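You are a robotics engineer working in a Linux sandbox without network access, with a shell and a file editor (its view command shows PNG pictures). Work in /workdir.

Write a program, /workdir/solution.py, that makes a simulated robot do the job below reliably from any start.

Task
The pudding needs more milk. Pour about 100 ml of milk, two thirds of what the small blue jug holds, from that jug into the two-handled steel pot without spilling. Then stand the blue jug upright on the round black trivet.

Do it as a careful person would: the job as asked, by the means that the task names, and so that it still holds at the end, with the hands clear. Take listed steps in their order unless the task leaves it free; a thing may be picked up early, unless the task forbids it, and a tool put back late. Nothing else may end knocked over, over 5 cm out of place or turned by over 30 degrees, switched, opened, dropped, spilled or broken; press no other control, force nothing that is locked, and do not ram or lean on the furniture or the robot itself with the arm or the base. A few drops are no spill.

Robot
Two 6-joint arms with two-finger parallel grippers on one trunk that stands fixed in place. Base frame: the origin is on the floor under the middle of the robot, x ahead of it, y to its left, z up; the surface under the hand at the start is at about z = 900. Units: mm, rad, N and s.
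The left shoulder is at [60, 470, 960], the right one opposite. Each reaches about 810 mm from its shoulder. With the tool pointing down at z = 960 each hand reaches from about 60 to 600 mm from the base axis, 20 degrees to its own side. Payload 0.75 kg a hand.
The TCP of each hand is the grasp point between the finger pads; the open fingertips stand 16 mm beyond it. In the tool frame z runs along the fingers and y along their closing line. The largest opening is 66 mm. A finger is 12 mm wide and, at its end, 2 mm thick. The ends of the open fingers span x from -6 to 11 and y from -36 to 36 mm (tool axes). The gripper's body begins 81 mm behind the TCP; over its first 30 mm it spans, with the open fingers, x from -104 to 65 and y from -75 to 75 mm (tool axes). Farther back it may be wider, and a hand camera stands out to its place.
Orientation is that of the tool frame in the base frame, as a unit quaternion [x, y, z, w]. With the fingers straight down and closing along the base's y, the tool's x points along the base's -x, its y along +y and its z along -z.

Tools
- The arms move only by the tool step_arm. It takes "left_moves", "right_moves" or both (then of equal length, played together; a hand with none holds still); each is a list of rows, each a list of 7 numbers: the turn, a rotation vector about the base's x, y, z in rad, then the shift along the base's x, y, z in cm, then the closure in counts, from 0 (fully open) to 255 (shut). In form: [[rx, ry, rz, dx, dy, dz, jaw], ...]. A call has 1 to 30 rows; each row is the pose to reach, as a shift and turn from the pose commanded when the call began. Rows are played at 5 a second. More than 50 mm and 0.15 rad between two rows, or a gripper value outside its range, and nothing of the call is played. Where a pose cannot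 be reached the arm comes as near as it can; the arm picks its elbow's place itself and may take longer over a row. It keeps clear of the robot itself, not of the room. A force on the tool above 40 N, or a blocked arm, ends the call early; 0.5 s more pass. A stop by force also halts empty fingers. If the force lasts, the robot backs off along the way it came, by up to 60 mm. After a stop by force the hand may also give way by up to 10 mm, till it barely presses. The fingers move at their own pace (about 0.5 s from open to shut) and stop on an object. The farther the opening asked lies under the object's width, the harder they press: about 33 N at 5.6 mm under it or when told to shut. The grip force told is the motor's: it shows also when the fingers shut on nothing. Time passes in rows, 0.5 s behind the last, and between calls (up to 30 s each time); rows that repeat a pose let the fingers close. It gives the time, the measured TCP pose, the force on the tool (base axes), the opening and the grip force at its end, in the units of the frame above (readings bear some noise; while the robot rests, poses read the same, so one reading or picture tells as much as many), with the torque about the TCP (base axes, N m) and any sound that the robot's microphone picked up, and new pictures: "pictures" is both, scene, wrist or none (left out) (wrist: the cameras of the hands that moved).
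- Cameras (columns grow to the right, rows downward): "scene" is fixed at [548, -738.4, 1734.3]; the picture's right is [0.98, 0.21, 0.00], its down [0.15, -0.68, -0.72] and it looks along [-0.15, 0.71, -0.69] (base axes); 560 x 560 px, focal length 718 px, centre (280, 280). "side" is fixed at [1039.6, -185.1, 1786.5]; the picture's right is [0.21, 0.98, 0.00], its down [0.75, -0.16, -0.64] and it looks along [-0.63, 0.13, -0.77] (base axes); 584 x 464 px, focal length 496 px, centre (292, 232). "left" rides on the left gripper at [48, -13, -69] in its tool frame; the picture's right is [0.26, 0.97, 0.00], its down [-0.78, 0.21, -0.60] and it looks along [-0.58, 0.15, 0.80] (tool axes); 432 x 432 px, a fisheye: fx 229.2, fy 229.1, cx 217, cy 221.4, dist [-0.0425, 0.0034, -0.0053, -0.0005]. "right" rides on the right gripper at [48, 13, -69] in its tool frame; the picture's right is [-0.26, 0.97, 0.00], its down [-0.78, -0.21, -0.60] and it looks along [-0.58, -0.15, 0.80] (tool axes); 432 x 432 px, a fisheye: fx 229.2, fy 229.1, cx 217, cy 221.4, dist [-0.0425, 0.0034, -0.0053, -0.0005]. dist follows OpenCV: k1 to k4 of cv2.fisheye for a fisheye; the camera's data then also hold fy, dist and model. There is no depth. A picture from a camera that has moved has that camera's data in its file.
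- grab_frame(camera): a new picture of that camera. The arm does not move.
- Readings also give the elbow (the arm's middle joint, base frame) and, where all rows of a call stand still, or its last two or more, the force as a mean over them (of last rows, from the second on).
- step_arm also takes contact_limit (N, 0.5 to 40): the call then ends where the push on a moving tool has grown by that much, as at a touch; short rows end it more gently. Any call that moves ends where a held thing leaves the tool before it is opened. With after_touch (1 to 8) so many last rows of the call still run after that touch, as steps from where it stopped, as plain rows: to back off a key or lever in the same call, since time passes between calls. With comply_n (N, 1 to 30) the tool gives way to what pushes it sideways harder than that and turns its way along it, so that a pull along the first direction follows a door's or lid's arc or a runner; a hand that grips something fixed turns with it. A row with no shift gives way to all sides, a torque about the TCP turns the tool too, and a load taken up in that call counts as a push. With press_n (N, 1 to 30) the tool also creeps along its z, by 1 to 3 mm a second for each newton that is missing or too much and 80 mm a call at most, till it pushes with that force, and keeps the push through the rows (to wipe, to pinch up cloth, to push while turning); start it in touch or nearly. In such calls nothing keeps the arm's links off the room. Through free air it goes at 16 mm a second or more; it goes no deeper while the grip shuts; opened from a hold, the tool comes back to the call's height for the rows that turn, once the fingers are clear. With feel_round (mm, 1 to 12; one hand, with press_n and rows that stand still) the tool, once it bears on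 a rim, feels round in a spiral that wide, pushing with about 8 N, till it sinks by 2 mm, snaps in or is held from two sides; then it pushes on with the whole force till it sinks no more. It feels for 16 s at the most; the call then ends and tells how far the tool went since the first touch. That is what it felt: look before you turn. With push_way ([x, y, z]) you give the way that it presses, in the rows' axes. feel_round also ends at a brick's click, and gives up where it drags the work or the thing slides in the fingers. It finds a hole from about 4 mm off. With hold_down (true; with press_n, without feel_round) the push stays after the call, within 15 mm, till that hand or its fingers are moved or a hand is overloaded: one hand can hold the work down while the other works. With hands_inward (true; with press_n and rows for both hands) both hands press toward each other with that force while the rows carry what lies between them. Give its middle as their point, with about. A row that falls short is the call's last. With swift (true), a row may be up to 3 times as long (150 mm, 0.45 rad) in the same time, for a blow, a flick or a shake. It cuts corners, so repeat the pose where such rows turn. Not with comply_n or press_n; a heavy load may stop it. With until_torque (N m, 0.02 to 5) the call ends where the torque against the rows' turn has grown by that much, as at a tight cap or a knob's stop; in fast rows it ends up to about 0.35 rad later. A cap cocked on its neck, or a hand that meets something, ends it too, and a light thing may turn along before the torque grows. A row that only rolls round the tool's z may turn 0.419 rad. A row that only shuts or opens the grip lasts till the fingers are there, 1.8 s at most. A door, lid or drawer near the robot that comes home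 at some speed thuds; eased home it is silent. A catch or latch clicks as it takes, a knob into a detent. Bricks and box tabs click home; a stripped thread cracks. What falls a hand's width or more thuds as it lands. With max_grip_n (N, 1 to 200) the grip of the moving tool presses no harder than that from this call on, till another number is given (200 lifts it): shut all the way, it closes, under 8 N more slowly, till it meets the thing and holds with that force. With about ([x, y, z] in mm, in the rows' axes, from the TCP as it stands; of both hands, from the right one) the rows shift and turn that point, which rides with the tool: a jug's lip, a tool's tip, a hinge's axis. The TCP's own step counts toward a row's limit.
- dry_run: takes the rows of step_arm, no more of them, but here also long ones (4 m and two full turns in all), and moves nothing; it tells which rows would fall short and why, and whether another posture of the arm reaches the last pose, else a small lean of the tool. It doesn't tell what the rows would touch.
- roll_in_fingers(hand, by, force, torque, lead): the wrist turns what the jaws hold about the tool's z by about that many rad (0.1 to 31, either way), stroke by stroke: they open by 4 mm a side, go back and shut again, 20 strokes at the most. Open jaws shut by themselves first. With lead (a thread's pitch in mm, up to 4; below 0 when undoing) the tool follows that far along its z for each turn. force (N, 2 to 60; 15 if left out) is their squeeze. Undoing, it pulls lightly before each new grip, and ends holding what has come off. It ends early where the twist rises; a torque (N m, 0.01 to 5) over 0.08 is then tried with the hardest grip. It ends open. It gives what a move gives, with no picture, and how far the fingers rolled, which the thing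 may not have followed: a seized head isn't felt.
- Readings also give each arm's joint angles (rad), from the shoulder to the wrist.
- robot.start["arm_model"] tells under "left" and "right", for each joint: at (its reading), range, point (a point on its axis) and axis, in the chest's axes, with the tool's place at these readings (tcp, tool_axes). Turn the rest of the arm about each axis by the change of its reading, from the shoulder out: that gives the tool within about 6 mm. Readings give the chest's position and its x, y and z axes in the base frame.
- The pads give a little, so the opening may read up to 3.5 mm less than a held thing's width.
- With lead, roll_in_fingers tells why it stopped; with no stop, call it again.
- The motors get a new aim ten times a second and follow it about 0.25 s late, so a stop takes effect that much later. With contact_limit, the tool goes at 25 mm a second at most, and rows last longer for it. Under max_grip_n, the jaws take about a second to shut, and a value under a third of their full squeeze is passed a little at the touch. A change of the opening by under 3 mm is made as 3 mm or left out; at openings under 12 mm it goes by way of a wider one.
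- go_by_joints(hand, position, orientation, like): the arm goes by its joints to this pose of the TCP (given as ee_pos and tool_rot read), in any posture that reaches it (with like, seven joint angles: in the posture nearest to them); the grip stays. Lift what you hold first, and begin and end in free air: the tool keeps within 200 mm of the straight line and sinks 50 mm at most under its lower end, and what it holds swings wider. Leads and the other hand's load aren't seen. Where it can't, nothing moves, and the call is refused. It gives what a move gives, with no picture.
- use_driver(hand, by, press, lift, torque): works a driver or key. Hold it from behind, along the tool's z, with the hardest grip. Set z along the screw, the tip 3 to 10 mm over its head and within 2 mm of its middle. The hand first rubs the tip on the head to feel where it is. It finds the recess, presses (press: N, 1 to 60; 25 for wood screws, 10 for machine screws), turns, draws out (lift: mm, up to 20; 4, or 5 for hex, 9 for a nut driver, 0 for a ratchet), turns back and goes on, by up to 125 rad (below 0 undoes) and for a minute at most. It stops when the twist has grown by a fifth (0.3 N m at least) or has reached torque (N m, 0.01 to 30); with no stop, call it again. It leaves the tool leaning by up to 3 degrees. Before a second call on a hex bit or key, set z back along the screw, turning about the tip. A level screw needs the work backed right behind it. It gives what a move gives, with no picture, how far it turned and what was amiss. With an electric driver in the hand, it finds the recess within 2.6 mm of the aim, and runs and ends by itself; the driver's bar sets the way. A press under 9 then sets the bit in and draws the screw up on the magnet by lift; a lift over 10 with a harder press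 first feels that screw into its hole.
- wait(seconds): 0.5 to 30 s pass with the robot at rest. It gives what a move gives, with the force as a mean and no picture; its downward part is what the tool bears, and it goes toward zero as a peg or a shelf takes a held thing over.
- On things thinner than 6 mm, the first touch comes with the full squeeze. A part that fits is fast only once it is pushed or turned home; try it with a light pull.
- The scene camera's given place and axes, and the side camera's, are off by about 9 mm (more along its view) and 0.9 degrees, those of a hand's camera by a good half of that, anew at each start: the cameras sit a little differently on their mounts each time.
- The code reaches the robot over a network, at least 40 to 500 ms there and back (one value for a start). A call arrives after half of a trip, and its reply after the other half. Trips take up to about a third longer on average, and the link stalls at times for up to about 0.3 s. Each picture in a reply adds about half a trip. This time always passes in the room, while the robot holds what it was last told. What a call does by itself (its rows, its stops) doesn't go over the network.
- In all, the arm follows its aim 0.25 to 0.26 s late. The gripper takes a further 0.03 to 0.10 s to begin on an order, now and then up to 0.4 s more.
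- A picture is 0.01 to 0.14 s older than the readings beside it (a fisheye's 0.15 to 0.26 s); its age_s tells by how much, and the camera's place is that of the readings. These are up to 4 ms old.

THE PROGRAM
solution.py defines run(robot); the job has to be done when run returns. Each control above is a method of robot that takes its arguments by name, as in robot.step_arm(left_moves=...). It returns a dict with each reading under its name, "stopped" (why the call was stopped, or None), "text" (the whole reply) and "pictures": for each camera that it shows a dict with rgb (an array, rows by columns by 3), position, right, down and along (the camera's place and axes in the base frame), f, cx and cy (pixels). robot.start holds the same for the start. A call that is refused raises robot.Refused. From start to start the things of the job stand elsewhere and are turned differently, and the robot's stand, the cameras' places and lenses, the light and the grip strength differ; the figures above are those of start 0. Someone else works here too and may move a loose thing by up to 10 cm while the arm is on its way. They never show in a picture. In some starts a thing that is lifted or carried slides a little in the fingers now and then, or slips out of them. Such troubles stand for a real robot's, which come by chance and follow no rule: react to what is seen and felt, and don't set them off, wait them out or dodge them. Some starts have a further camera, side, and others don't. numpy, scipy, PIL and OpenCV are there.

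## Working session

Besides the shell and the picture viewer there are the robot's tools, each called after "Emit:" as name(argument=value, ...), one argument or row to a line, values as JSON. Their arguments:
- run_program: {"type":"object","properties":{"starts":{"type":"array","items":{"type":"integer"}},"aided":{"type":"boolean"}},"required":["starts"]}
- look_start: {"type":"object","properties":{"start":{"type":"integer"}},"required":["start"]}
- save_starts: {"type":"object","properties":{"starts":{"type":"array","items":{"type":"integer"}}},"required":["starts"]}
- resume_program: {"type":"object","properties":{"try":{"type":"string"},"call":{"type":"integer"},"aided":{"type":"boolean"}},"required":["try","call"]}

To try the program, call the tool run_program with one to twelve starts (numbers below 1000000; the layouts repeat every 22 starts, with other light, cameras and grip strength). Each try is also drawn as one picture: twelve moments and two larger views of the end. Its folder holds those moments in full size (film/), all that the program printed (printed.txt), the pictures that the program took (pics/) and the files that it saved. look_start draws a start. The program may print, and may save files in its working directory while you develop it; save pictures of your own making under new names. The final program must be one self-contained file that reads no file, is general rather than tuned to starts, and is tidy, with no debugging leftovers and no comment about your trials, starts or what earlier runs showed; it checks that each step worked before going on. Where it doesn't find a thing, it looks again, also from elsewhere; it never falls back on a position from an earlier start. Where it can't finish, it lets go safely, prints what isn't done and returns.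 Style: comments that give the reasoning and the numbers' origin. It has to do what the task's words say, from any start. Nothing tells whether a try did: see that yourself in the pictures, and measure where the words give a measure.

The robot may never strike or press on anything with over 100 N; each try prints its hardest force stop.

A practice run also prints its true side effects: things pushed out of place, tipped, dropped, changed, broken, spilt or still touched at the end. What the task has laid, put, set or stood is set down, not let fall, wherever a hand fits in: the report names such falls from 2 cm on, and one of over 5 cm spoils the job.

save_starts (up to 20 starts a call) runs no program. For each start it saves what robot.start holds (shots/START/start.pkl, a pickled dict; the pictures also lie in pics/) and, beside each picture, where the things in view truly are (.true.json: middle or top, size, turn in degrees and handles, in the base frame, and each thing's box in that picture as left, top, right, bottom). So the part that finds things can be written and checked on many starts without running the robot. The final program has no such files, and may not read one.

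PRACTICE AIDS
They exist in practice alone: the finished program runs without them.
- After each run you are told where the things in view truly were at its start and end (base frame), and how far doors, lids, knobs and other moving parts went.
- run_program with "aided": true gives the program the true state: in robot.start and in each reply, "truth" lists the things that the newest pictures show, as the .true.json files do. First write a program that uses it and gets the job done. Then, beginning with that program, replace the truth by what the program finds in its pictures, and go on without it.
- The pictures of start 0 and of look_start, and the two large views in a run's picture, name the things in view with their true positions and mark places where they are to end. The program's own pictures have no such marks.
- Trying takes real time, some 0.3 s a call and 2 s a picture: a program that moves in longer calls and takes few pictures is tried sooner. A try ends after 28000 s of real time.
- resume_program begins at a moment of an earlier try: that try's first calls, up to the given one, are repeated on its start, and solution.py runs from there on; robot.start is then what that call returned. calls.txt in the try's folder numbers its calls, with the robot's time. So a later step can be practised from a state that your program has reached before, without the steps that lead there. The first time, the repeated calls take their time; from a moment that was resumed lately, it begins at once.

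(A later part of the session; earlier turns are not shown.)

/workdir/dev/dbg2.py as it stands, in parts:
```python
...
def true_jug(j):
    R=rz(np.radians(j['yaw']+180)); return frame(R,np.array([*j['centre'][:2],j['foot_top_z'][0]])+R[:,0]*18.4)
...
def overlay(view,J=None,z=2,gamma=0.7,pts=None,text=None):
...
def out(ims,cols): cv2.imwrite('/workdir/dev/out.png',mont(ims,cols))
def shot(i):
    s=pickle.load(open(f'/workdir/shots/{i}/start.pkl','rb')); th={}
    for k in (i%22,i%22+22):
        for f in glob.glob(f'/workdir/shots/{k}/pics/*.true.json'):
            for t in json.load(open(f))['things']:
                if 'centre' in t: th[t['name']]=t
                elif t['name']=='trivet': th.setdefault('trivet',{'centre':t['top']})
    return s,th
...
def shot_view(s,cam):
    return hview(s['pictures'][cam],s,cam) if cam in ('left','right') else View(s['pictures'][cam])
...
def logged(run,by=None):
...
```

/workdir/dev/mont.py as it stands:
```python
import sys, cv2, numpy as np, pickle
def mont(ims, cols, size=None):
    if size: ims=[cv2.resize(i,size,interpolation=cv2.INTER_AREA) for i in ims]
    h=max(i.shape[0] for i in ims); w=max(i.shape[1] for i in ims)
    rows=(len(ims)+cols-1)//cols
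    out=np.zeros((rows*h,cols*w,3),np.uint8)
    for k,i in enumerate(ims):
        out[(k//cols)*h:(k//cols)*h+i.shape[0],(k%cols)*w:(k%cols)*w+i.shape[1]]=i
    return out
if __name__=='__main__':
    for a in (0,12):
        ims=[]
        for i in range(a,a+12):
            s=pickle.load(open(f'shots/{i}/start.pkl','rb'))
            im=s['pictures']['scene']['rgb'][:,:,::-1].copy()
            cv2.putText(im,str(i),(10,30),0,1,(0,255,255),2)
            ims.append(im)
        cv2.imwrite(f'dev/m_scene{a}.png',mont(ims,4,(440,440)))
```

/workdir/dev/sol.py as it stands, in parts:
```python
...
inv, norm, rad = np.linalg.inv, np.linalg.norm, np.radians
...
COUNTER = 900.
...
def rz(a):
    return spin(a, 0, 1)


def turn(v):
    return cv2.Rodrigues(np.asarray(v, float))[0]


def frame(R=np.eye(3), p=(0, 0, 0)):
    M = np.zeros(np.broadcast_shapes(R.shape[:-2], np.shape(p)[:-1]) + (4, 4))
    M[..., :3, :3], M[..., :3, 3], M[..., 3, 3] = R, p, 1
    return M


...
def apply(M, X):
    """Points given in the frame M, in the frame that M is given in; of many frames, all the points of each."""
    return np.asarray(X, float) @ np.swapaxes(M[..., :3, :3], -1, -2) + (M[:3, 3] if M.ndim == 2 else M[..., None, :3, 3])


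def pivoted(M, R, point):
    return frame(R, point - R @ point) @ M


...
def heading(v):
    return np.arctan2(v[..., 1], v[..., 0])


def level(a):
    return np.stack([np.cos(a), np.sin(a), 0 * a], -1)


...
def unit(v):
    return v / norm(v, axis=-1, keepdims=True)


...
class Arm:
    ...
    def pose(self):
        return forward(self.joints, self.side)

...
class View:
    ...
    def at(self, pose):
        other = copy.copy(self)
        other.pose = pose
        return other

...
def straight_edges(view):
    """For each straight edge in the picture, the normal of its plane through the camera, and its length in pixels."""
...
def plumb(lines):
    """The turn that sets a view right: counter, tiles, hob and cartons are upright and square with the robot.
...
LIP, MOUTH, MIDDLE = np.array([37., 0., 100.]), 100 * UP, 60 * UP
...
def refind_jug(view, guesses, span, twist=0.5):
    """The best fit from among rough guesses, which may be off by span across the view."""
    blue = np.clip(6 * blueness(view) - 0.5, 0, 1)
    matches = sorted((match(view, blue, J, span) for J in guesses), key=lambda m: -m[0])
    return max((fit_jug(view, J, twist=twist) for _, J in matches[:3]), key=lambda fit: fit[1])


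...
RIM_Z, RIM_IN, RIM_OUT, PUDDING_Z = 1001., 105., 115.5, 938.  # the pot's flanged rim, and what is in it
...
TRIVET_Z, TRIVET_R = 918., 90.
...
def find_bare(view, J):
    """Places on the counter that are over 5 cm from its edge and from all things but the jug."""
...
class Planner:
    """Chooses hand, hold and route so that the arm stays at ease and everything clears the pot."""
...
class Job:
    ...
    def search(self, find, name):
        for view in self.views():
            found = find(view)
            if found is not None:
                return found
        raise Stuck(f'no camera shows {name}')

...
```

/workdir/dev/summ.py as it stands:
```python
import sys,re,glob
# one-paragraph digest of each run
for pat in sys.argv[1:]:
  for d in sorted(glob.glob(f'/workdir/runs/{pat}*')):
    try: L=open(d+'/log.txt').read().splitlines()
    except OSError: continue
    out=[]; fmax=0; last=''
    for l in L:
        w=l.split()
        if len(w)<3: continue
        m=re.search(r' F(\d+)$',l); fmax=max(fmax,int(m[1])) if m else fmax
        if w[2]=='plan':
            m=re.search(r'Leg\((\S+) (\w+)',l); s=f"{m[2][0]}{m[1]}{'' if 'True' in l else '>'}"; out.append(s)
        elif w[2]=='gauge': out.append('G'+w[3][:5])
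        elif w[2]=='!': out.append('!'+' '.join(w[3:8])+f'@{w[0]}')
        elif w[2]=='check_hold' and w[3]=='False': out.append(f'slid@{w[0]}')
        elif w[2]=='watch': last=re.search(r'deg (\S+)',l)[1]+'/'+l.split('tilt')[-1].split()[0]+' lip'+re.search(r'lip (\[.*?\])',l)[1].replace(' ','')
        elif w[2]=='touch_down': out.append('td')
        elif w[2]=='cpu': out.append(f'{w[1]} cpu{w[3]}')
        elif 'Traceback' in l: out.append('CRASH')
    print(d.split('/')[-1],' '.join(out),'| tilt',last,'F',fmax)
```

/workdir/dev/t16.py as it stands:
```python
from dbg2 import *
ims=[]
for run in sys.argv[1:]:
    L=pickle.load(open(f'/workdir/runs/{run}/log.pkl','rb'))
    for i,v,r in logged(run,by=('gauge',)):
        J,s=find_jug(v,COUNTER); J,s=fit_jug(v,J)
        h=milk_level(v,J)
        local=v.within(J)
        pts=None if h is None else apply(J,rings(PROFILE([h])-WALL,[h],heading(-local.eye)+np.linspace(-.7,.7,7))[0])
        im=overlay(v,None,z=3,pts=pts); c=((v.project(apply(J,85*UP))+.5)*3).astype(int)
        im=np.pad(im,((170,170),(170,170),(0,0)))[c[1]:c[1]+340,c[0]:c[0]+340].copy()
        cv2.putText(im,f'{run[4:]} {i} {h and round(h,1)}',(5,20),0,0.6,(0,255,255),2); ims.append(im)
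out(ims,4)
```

```bash
cd /workdir/dev; python summ.py 022; awk '$1>=190' ../runs/022_start33/log.txt | grep -vE "refind_jug|find_pot|find_trivet|find_mount|plumb|fit_jug" | cut -c1-250 | tail -22; echo; grep -B6 -A8 '! check_hold' ../runs/022_start36/log.txt | grep -vE "refind_jug|find_pot|find_trivet|find_mount|plumb|fit_jug" | cut -c1-250
```

```text
022_start2 G147.2 r11 r12 r12> td G47.39 l6 l6 td 207s cpu16 | tilt 73.3/74 lip[-13.-4.66.] F 25
022_start23 G152.3 l19> l20> td r18 r17 r18> td GNone G76.59 r4 r12 r17> td G52.91 l8 l14 td 476s cpu34 | tilt 68.8/69 lip[-12.-9.59.] F 26
022_start32 G149.1 l15 l10 l15 td G76.85 G76.72 l14 l14 l15 td G66.79 G65.71 l11 slid@203 l19> slid@206 td l12 l11 l15 td G57.03 527s cpu40 | tilt 70.9/70 lip[-12.8.62.] F 27
022_start33 G147.8 r12> r20> td r-28> r6> td r-19> r16> td r18> r13> td r1 r15 N-inf r14 td 337s cpu52 | tilt 74.5/74 lip[-17.8.71.] F 25
022_start36 G154.0 l14> l11> td r14 slid@80 r19> !check_hold the jug has slipped@84 G110.4 G107.0 r12 r14 r12> td G46.98 l11 l15 td 346s cpu34 | tilt 73.7/73 lip[-19.-4.63.] F 31
022_start59 G149.5 l13 l11 l6 td G74.40 G74.35 l-6 l13 l6 td G61.63 G61.46 332s cpu26 | tilt 70.3/69 lip[-13.6.59.] F 29
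206 248s check_hold True grasp [ -0.8 -26.   81.3] [169.8   0.  -28.2] open 5.3 askew [0.69 2.38 0.  ] [0.09 0.07 2.01] mid [ 400. -181. 1088.] yaw 63 tilt 11.7 | true [403.0, -185.0, 1085.0] yaw 57.0 tilt 13 F10
207 248s survey True pot [ 516. -110. 1001.] trivet [536. 206. 918.] | [[528.0, -118.0, 951.0], [544.0, 201.0, 909.0]]
210 254s survey True pot [ 526. -118. 1001.] trivet [536. 202. 918.] | [[528.0, -118.0, 951.0], [544.0, 201.0, 909.0]]
213 267s face None left [ 356.4   -9.1 1148.5] [119.6 -59.5  98.8] ease 29
214 267s watch 0.731 deg 41.9 lip [-59. -18.  92.] askew [5.96 2.45 2.5 ] [0.09 0.07 2.01] mid [ 503.  -70. 1093.] yaw 57 tilt 42.1 | true [507.0, -71.0, 1091.0] yaw 57.0 tilt 42 F19
216 270s watch 0.871 deg 49.9 lip [-16.   8.  83.] askew [6.78 3.66 0.09] [0.09 0.07 2.01] mid [ 540.  -43. 1094.] yaw 65 tilt 49.9 | true [545.0, -45.0, 1091.0] yaw 64.0 tilt 50 F19
218 274s watch 1.024 deg 58.6 lip [-16.  10.  65.] askew [ 7.23  2.63 -0.26] [0.09 0.07 2.01] mid [ 542.  -43. 1087.] yaw 64 tilt 58.6 | true [547.0, -45.0, 1084.0] yaw 63.0 tilt 58 F20
220 277s watch 1.191 deg 68.2 lip [-20.  11.  61.] askew [11.46  2.59 -5.95] [0.09 0.07 2.01] mid [ 531.  -45. 1094.] yaw 61 tilt 68.3 | true [541.0, -48.0, 1091.0] yaw 65.0 tilt 66 F7
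222 280s watch 1.201 deg 68.8 lip [-17.   7.  63.] askew [ 6.84  2.89 -2.48] [0.09 0.07 2.01] mid [ 540.  -52. 1097.] yaw 71 tilt 68.8 | true [547.0, -55.0, 1098.0] yaw 70.0 tilt 69 F21
224 283s watch 1.295 deg 74.2 lip [-18.   8.  71.] askew [ 7.25  2.38 -4.81] [0.09 0.07 2.01] mid [ 534.  -52. 1112.] yaw 67 tilt 74.2 | true [542.0, -54.0, 1112.0] yaw 65.0 tilt 74 F14
226 288s watch 1.301 deg 74.5 lip [-17.   8.  71.] askew [ 6.9   1.97 -5.77] [0.09 0.07 2.01] mid [ 533.  -52. 1112.] yaw 69 tilt 74.5 | true [543.0, -54.0, 1113.0] yaw 65.0 tilt 74 F8
234 312s check_hold True grasp [ -0.6 -26.2  81.4] [170.    0.  -28.2] open 5.0 askew [0.69 2.38 0.  ] [0.09 0.07 2.01] mid [ 399. -182. 1093.] yaw 64 tilt 12.5 | true [401.0, -185.0, 1091.0] yaw 58.0 tilt 14 F18
235 312s survey True pot [ 520. -118. 1001.] trivet [536. 206. 918.] | [[528.0, -118.0, 951.0], [544.0, 201.0, 909.0]]
235 312s plan (Leg(-inf None None to None), True) 
235 312s plan (Leg(14 right [ -0.6 -26.2  81.4] [170.    0.  -28.2] to [ 336.   -182.   1000.     -2.09    0.  ]), True) 
237 316s check_hold True grasp [ -0.8 -26.2  81.1] [170.    0.3 -27.8] open 5.0 askew [0.69 2.38 0.  ] [0.09 0.07 2.01] mid [ 351. -211. 1039.] yaw 62 tilt 7.8 | true [353.0, -216.0, 1035.0] yaw 56.0 tilt 9 F14
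238 316s survey True pot [ 520. -116. 1001.] trivet [536. 206. 918.] | [[528.0, -118.0, 951.0], [544.0, 201.0, 909.0]]
240 320s check_hold True grasp [ -0.  -26.7  81.3] [170.4   2.2 -28. ] open 5.0 askew [0.69 2.38 0.  ] [0.09 0.07 2.01] mid [ 345. -169.  965.] yaw 59 tilt 0.9 | true [346.0, -174.0, 963.0] yaw 54.0 tilt 2 F13
241 320s survey True pot [ 522. -114. 1001.] trivet [538. 208. 918.] | [[528.0, -118.0, 951.0], [544.0, 201.0, 909.0]]
248 328s touch_down None [ 312.75 -163.01  985.34] [-5.6, -6.8, -8.2]
253 333s sight [ 340.1 -175.7  904.9] [   2.4   -1.8 -122.9] mid [ 344. -159.  950.] yaw 57 tilt 0.0 | true [345.0, -167.0, 950.0] yaw 54.0 tilt 0 F19
254 337s cpu 52

81 117s survey True pot [ 526. -124. 1001.] trivet [558. 220. 918.] | [[530.0, -120.0, 951.0], [556.0, 227.0, 909.0]]
81 117s plan (Leg(19 right [ -2.6 -27.2  95.2] [-174.4   11.1   27.1] to [ 300.    -38.   1000.     -2.09    0.  ]), False) 
84 129s   ! check_hold the jug has slipped out of the fingers
86 131s find_jug ([280.4 -30.8 895.7] [  -0.2   -0.1 -103.7], 0.895) 
87 133s face None right [ 254.8  -81.2 1093.1] [-98.2 121.3  14.8] ease 96
88 133s find_jug ([274.9 -27.2 898. ] [  -2.5    2.7 -105.9], 0.918) 
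88 133s sight [274.9 -27.2 898. ] [  -2.5    2.7 -105.9] mid [291. -11. 950.] yaw 74 tilt 0.0 | true [289.0, -11.0, 950.0] yaw 77.0 tilt 0 F22
88 133s milk_level 44.236 
88 133s gauge 110.404 
89 134s face None right [ 259.5  -77.  1094.7] [-99.8 125.1  11.9] ease 77
```

```bash
cd /workdir/dev; grep -E " plan |find_bare|find_ears|face" ../runs/022_start33/log.txt | cut -c1-200; cat > t27.py <<'E'
from dbg2 import *
import re
def parse(s):
    m=re.search(r'\[([^\]]*)\] \[([^\]]*)\]',s); p,r=(np.array(x.split(),float) for x in m.groups()); return frame(turn(np.radians(r)),p)
ims=[]
for run in sys.argv[1:]:
    i,v,r=logged(run,by=('look_level',))[0]
    L=open(f'/workdir/runs/{run}/log.txt').read().splitlines()
    J=parse([l for l in L if ' sight ' in l][0]); J=frame(rz(heading(J[:3,0])),[*J[:2,3],COUNTER])
    tcp=(v.pose@inv(r['view'][1]))[:3,3]; v=v.at(pivoted(v.pose,plumb(straight_edges(v)),tcp))
    b=find_bare(v,J); ims.append(overlay(v,None,z=1.5,pts=b if len(b) else None,text=run[4:]))
out(ims,3)
E
python t27.py 022_start33 022_start36 022_start2
```

```text
2 5s face None left [ 266.    85.4 1083.2] [ 97.1 123.3 -14. ] ease 99
7 15s face None right [ 274.2 -220.7 1164.7] [-82.9 131.6  10.9] ease 99
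8 15s find_ears 1.833 
8 15s find_bare array(1584, 3) 
8 15s plan (Leg(12 right [13.7 23.6 84.5] [ 42.4 153.7  -0.6] to [ 336.   -80.  1000.    -3.4    0. ]), False) 
30 36s plan (Leg(20 right [13.  23.  83.4] [ 39.2 155.1   3.3] to [ 336.    -80.   1000.     -3.93    0.  ]), False) 
52 63s plan (Leg(-28 right [13.7 23.6 84.5] [ 42.4 153.7  -0.6] to [ 336.   -182.   1000.     -4.19    0.  ]), False) 
71 84s plan (Leg(6 right [12.9 23.6 84.7] [ 39.5 154.6   1.6] to [ 336.    -80.   1000.     -3.93    0.  ]), False) 
91 107s plan (Leg(-19 right [13.7 23.6 84.5] [ 42.4 153.7  -0.6] to [ 336.   -182.   1000.     -3.67    0.  ]), False) 
110 128s plan (Leg(16 right [14.2 22.4 85.6] [ 43.9 153.3  -0.2] to [ 336.    -80.   1000.     -4.19    0.  ]), False) 
129 150s plan (Leg(18 right [ 0.  27.3 84.5] [  1.2 159.9   7. ] to [ 342.   -164.   1000.     -7.33    0.  ]), False) 
152 173s plan (Leg(13 right [ 0.  26.1 82.9] [ -3.6 161.2  10.3] to [ 336.    -80.   1000.     -7.07    0.  ]), False) 
175 208s plan (Leg(1 right [  0.  -27.3  84.5] [172.4  -1.3 -30.4] to [ 523.05 -121.52 1101.98   -2.07    1.28]), True) 
195 234s plan (Leg(15 right [ -1.7 -25.4  82. ] [169.2  -3.9 -29. ] to [ 513.03  -99.8  1101.39   -2.03    1.28]), True) 
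213 267s face None left [ 356.4   -9.1 1148.5] [119.6 -59.5  98.8] ease 29
235 312s plan (Leg(-inf None None to None), True) 
235 312s plan (Leg(14 right [ -0.6 -26.2  81.4] [170.    0.  -28.2] to [ 336.   -182.   1000.     -2.09    0.  ]), True) 
```

View /workdir/dev/out.png

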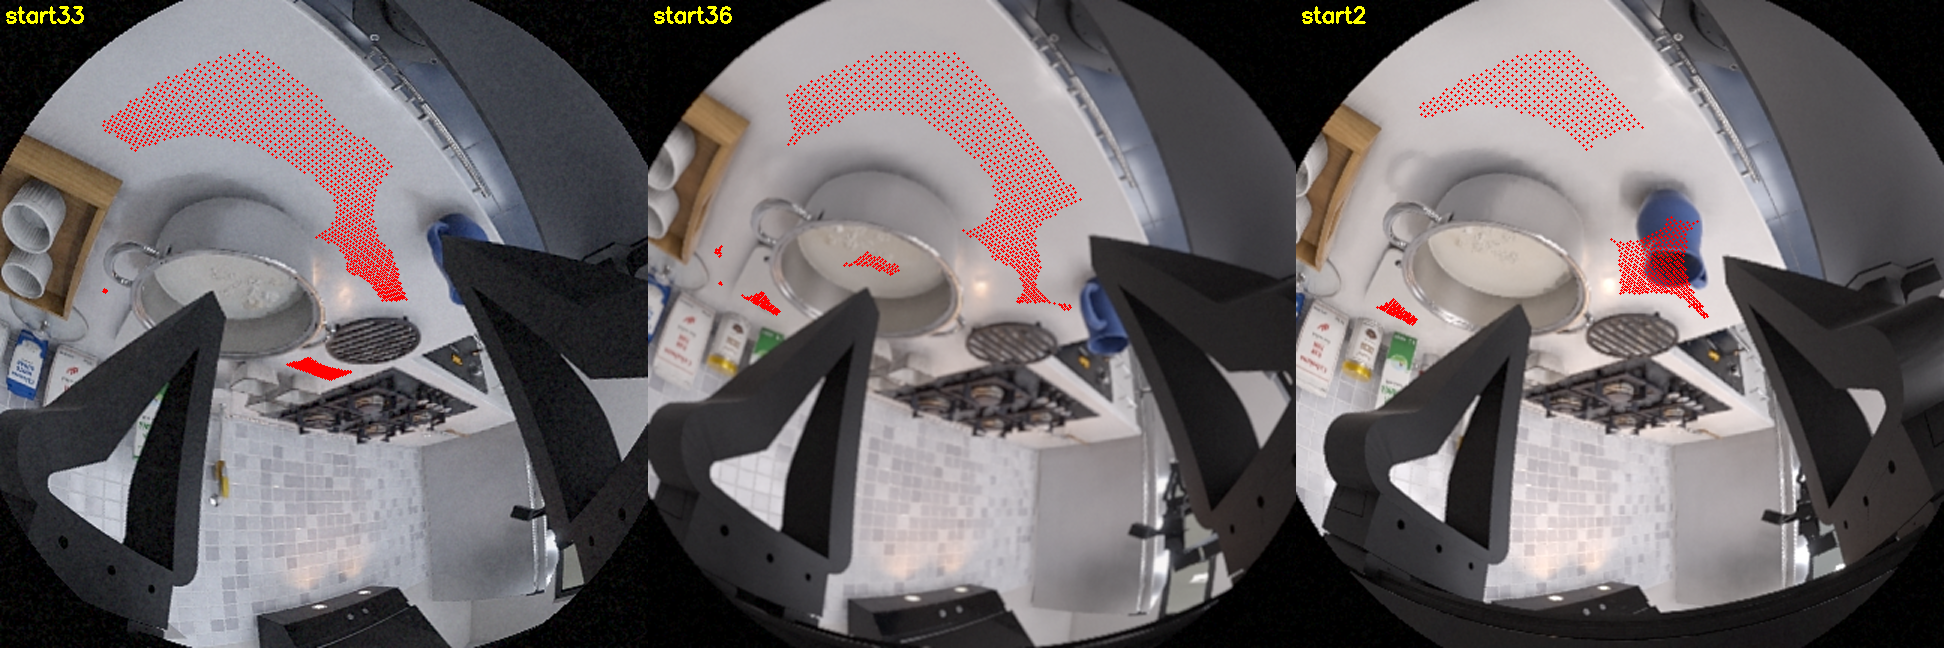

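```bash
cd /workdir/dev; cat > t28.py <<'E'
from dbg2 import *
ims=[]
for i in range(40):
    s,th=shot(i); Jt=true_jug(th['milk jug'])
    pot=np.r_[th['steel pot']['centre'][:2],RIM_Z]; tr=np.r_[th['trivet']['centre'][:2],TRIVET_Z]; ears=rad(th['steel pot']['yaw'])
    msg=f'{i} pot {pot[:2]} jug {Jt[:2,3].round()}'
    for cam in ('scene','side'):
        v=shot_view(s,cam); J,share=refind_jug(v,[Jt],70)
        if share<0.6: msg+=' | no jug'; continue
        a,b=(unit(apply(M,MIDDLE)-v.eye) for M in (J,Jt)); v=v.at(pivoted(v.pose,turn(np.cross(a,b)),v.eye))
        B=find_bare(v,Jt); P=Planner(pot,ears,tr,B); st=P.stops[::24,:2] if len(P.stops) else []
        msg+=f' | minx {B[:,0].min() if len(B) else 0:.0f} '+' '.join(f'{x:.0f},{y:.0f}' for x,y in st)
        if i in (11,33,2,16,19,6) : ims.append(cv2.resize(overlay(v,None,z=1,pts=B if len(B) else None,text=f'{i} {cam}'),(400,400)))
    print(msg)
out(ims,4)
E
python t28.py
```

```text
0 pot [580. -70.] jug [376.  96.] | minx 354 360,-86 360,-44 360,-14 372,112 | minx 348 348,106 360,-146
1 pot [530. -70.] jug [334. 154.] | minx 360 408,220 | minx 306 306,-80 306,-38 306,-2 306,40 306,82
2 pot [ 530. -120.] jug [346. -29.] | minx 306 306,-80 342,-56 444,88 | minx 312 312,-20 312,-14 312,70 312,82
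3 pot [524. -60.] jug [283. 234.] | minx 312 312,-128 312,4 312,40 312,82 | minx 282 282,40 282,76 288,4 300,-80 300,-38
4 pot [530. -70.] jug [326. 163.] | minx 360 384,238 | minx 270 282,-80 282,-38 282,-2 306,40 306,76
5 pot [517. -31.] jug [435. 260.] | minx 306 306,-2 306,40 306,82 312,-38 318,-80 | minx 312 312,-80 312,-38 312,-2
6 pot [530. -70.] jug [303. 178.] | minx 306 306,-80 306,-38 306,-2 306,40 306,70 | minx 312 312,-122 312,46 312,76
7 pot [ 580. -120.] jug [449. 141.] | minx 348 354,-80 354,-44 354,-2 354,40 354,82 | minx 360 360,-86 360,-44 360,-2 360,40 360,82
8 pot [ 530. -120.] jug [313. -28.] | minx 312 312,-134 312,34 312,40 312,82 | minx 276 288,76 300,40 312,4 318,-14
9 pot [528. -51.] jug [427. 217.] | minx 306 312,196 | minx 648 654,94 654,106 714,4 720,-14
10 pot [530. -20.] jug [350. 144.] | minx 306 312,-80 312,-38 312,-2 312,40 312,52 | minx 300 306,-80 306,-38 306,-2 306,40 306,46
11 pot [ 528. -118.] jug [296.  47.] | minx 306 312,130 318,-188 | minx 300 306,-80 306,64 306,82 318,-68
12 pot [532. -85.] jug [376. 168.] | minx 300 306,-128 306,22 312,40 312,82 | minx 300 300,76 306,-68 306,-38 306,-2 306,40
13 pot [580. -70.] jug [419. 184.] | minx 354 354,-80 354,-44 360,-2 360,40 360,82 | minx 354 354,-80 354,-44 354,-2 354,40 354,82
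14 pot [ 530. -120.] jug [343. 147.] | minx 378 384,220 | minx 306 306,-80 306,-38 306,-2 306,28
15 pot [530. -20.] jug [374. 251.] | minx 312 312,-80 312,-38 312,-2 312,40 312,82 | minx 312 312,-80 312,-74 312,118
16 pot [ 522. -106.] jug [300. 181.] | minx 306 306,-2 306,40 312,-80 312,-38 312,82 | minx 306 306,-116 312,-14 312,-2 312,40 312,82
17 pot [530. -70.] jug [338. 188.] | minx 306 306,-80 306,-38 306,-14 312,94 | minx 306 312,10 312,40 312,82
18 pot [580. -20.] jug [381.  89.] | minx 354 354,-80 354,-44 354,-26 354,106 | minx 354 354,4 354,40 360,-20 378,70
19 pot [530. -70.] jug [287. 251.] | minx 276 288,-80 288,-38 300,-2 306,40 306,82 | minx 306 306,82 312,40 330,4 342,-104 342,-38
20 pot [ 530. -120.] jug [378. 129.] | minx 312 312,-98 312,-38 312,-2 312,40 312,64 | minx 306 312,-80 312,-38 312,-2 312,40 312,82
21 pot [530. -70.] jug [337.  94.] | minx 312 312,-80 312,-56 | minx 306 306,-80 306,-38 306,-2 306,40 336,70
22 pot [580. -70.] jug [376.  96.] | minx 360 432,154 | minx 348 348,106 360,-140
23 pot [530. -70.] jug [334. 154.] | minx 306 306,-80 306,-38 306,-2 306,40 306,58 | minx 312 312,-110 312,166
24 pot [ 530. -120.] jug [346. -29.] | minx 306 306,-38 306,-26 306,58 306,82 312,-80 | minx 306 306,-32 306,-2 312,40 312,82
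25 pot [524. -60.] jug [283. 234.] | minx 306 306,-80 306,-38 306,-2 306,40 306,82 | minx 300 300,-80 300,-38 300,-2 300,40 300,82
26 pot [530. -70.] jug [326. 163.] | minx 300 300,-80 300,-38 300,-2 306,40 306,58 | minx 306 306,82 312,-62 312,-38 312,-2 312,40
27 pot [517. -31.] jug [435. 260.] | minx 306 306,64 306,76 312,-140 | minx 306 306,-80 306,-38 306,-2 306,40 306,82
28 pot [530. -70.] jug [303. 178.] | minx 306 312,-80 312,-38 312,-2 312,40 312,76 | minx 312 312,-14 312,-2 312,40 312,82
29 pot [ 580. -120.] jug [449. 141.] | minx 360 366,-80 366,-44 366,-2 366,40 366,82 | minx 348 360,-86 360,-74 366,88
30 pot [ 530. -120.] jug [313. -28.] | minx 306 312,40 312,82 | minx 312 312,-146
31 pot [528. -51.] jug [427. 217.] | minx 300 300,-38 306,-80 306,-2 306,40 306,82 | minx 306 312,-146 312,4 312,40 312,82
32 pot [530. -20.] jug [350. 144.] | minx 306 306,-80 306,-38 306,4 306,40 306,46 | minx 300 324,82 330,-2 330,40 336,-38 348,-80
33 pot [ 528. -118.] jug [296.  47.] | minx 300 306,-98 312,40 324,82 342,4 354,-26 | minx 312 312,100 324,-98
34 pot [532. -85.] jug [376. 168.] | minx 300 306,4 306,40 306,82 312,-80 312,-38 | minx 312 312,-50 312,-38 312,-2 312,40 312,82
35 pot [580. -70.] jug [419. 184.] | minx 354 354,-80 354,-44 354,-2 354,40 354,82 | minx 360 360,-86 360,-44 360,-2 360,40 360,82
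36 pot [ 530. -120.] jug [343. 147.] | minx 306 312,-62 312,-38 312,-2 312,40 312,70 | minx 294 300,-38 306,-80 306,-2 306,40 306,52
37 pot [530. -20.] jug [374. 251.] | minx 306 312,-80 312,-38 312,-2 312,40 312,82 | minx 306 306,40 306,82
38 pot [ 522. -106.] jug [300. 181.] | minx 312 312,-128 312,250 | minx 306 306,10 306,40 306,82
39 pot [530. -70.] jug [338. 188.] | minx 306 306,-80 306,-38 306,-2 306,40 306,82 | minx 300 306,-80 306,-38 306,-2 306,40 306,82
```

View /workdir/dev/out.png

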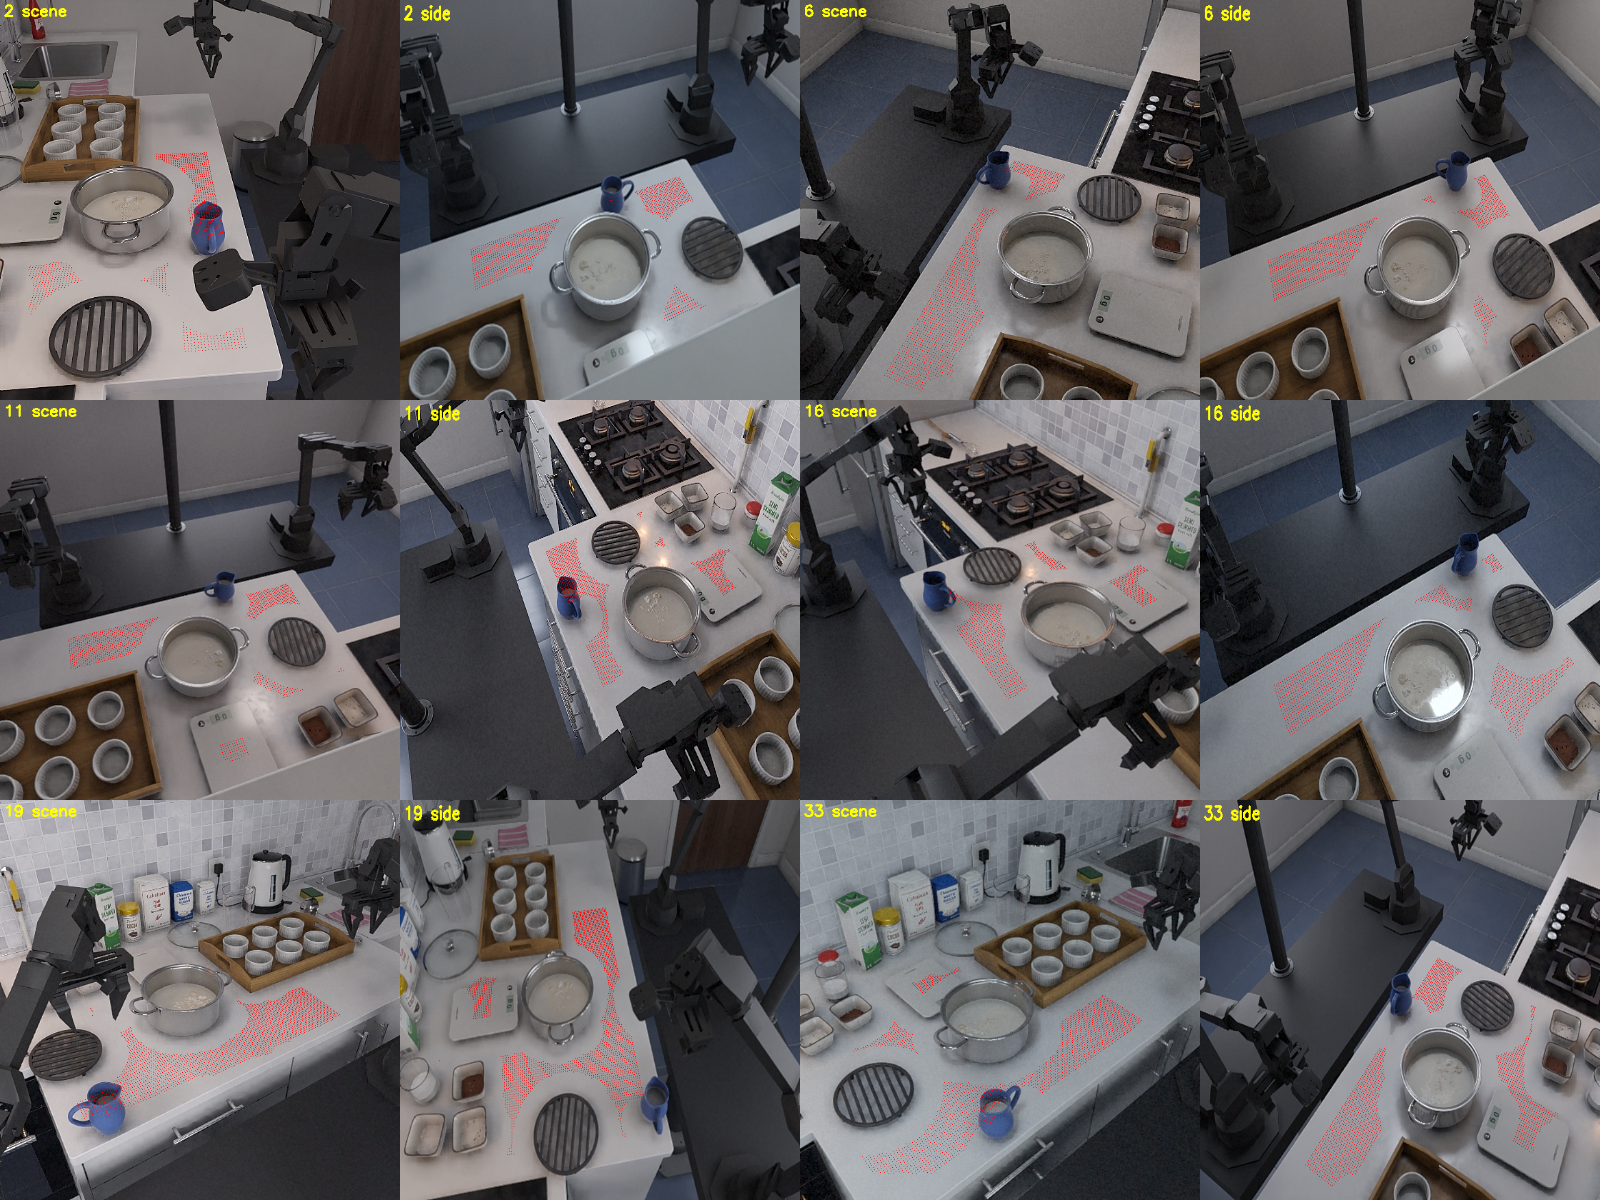

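```bash
cd /workdir/dev; python - <<'E'
from dbg2 import *
import re,os
for i in (3,4,8,11,19,36,33,16):
    s,th=shot(i); print(i,[round(s['pictures'][c]['position'][0]) for c in ('scene','side')],end='; ')
print()
rows=[]
for d in sorted(glob.glob('/workdir/runs/01[6-8]*')+glob.glob('/workdir/runs/02*')):
    if not os.path.exists(d+'/log.txt'): continue
    L=open(d+'/log.txt').read().splitlines(); pot=None; td=False; o=[]
    for l in L:
        m=re.search(r'\| \[\[([-\d.]+),',l)
        if m: pot=float(m[1])
        if ' plan ' in l: side=re.search(r'Leg\(\S+ (\w+)',l)[1][0]
        if ' touch_down ' in l: td=True
        if ' sight ' in l and td and 'true' in l:
            td=False
            mid=np.array(re.search(r'mid \[([^\]]*)\]',l)[1].split(),float); y=float(re.search(r'yaw (\S+)',l)[1]); t=eval(re.search(r'true (\[.*?\])',l)[1]); ty=float(l.split('yaw')[-1].split()[0])
            f=np.array(t)-18.4*level(rad(ty)); g=mid-18.4*level(rad(y)); edge=305 if pot>560 else 255
            if t[2]<960: o.append(f'{side}{f[0]-edge:.0f}({(g-f)[0]:+.0f},{(g-f)[1]:+.0f})')
    print(d.split('/')[-1][1:],' '.join(o),end=' | ')
E
```

```text
3 [920, -592]; 4 [1007, -312]; 8 [839, -324]; 11 [944, 108]; 19 [-269, 489]; 36 [967, -119]; 33 [-166, 799]; 16 [4, 838]; 
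16_start13 l64(+2,-2) r64(+1,+8) | 16_start18 l55(-4,-2) r59(+0,+1) r57(-0,+2) | 16_start7 l43(+4,+3) r49(+4,+1) l51(+3,+2) l46(+4,+1) | 17_start29 l85(+3,-1) l53(+4,+1) r53(+1,+1) r51(+6,+1) | 17_start35 l101(+0,-2) l49(+1,-2) r52(+1,+8) | 17_start40 l65(+3,-2) l68(+5,+1) | 17_start6 l55(-0,-1) l59(+1,-1) r48(+11,-11) | 18_start29 l53(+3,+1) r55(+1,+0) r48(+7,+0) r65(+4,+2) l136(+5,+2) | 18_start57 l52(+1,-3) r54(+1,+11) r52(+2,+5) r54(-1,+9) | 18_start62 l59(+3,-3) | 18_start9 l49(+1,+4) r43(+9,-6) | 20_start10  | 20_start12 l50(+0,+4) r70(-5,+11) l105(+2,+11) l186(-1,+11) | 20_start15  | 20_start17 l55(+1,-4) r55(+3,+1) r48(+3,+4) | 20_start19 l48(-5,-6) r49(+1,+8) | 20_start20 l58(-1,-2) r58(-0,+1) | 21_start14 l76(+6,+7) l46(+4,+4) r50(-1,+1) | 21_start16 l66(-0,-1) l61(+2,+3) l59(+2,-1) r59(+10,-2) | 21_start21 l51(-4,-6) r75(+2,+2) r44(+2,+1) l103(-3,-7) | 21_start32  | 21_start37 l59(-1,-1) | 22_start2 r53(+0,+4) | 22_start23 l48(+0,-2) r54(+4,+2) r51(+2,+2) | 22_start32  | 22_start33 r83(-3,+7) r82(-2,+6) r82(-2,+7) r84(-0,+4) r79(-0,+7) | 22_start36 l38(+3,+4) r45(-0,-3) | 22_start59  | 
```

```bash
cd /workdir/dev; awk '$1>=76 && $1<=92' ../runs/022_start36/log.txt | grep -vE "refind_jug|find_pot|find_trivet|find_mount|plumb|fit_jug" | cut -c1-250; python t16.py 022_start36 022_start23
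```

```text
78 115s check_hold True grasp [ -1.2 -26.2  84.1] [171.9  -5.3 -27.3] open 5.1 askew [-2.76 -0.38 -0.  ] [-0.08  0.03  4.41] mid [280. -19. 951.] yaw 128 tilt 1.6 | true [279.0, -18.0, 951.0] yaw 130.0 tilt 1 F23
80 117s check_hold False grasp [ -2.6 -27.2  95.2] [-174.4   11.1   27.1] open 4.0 askew [-2.76 -0.38 -0.  ] [-0.08  0.03  4.41] mid [273. -21. 953.] yaw 131 tilt 8.4 | true [274.0, -20.0, 954.0] yaw 134.0 tilt 9 F22
81 117s survey True pot [ 526. -124. 1001.] trivet [558. 220. 918.] | [[530.0, -120.0, 951.0], [556.0, 227.0, 909.0]]
81 117s plan (Leg(19 right [ -2.6 -27.2  95.2] [-174.4   11.1   27.1] to [ 300.    -38.   1000.     -2.09    0.  ]), False) 
84 129s   ! check_hold the jug has slipped out of the fingers
86 131s find_jug ([280.4 -30.8 895.7] [  -0.2   -0.1 -103.7], 0.895) 
87 133s face None right [ 254.8  -81.2 1093.1] [-98.2 121.3  14.8] ease 96
88 133s find_jug ([274.9 -27.2 898. ] [  -2.5    2.7 -105.9], 0.918) 
88 133s sight [274.9 -27.2 898. ] [  -2.5    2.7 -105.9] mid [291. -11. 950.] yaw 74 tilt 0.0 | true [289.0, -11.0, 950.0] yaw 77.0 tilt 0 F22
88 133s milk_level 44.236 
88 133s gauge 110.404 
89 134s face None right [ 259.5  -77.  1094.7] [-99.8 125.1  11.9] ease 77
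90 134s find_jug ([275.3 -26.7 898.3] [  -2.2    2.7 -105.9], 0.888) 
90 134s sight [275.2 -26.7 898.3] [  -2.2    2.7 -105.9] mid [290. -11. 950.] yaw 74 tilt 0.0 | true [289.0, -11.0, 950.0] yaw 77.0 tilt 0 F17
90 134s milk_level 43.236 
90 134s gauge 107.002 
90 134s check_milk None full 154 left 154 misread 0.0
91 134s survey True pot [ 528. -124. 1001.] trivet [560. 222. 918.] | [[530.0, -120.0, 951.0], [556.0, 227.0, 909.0]]
91 134s plan (Leg(12 right [  0.  -27.3  84.5] [172.4  -1.3 -30.4] to [ 521.41 -122.85 1100.51   -2.07    1.26]), True) 
```

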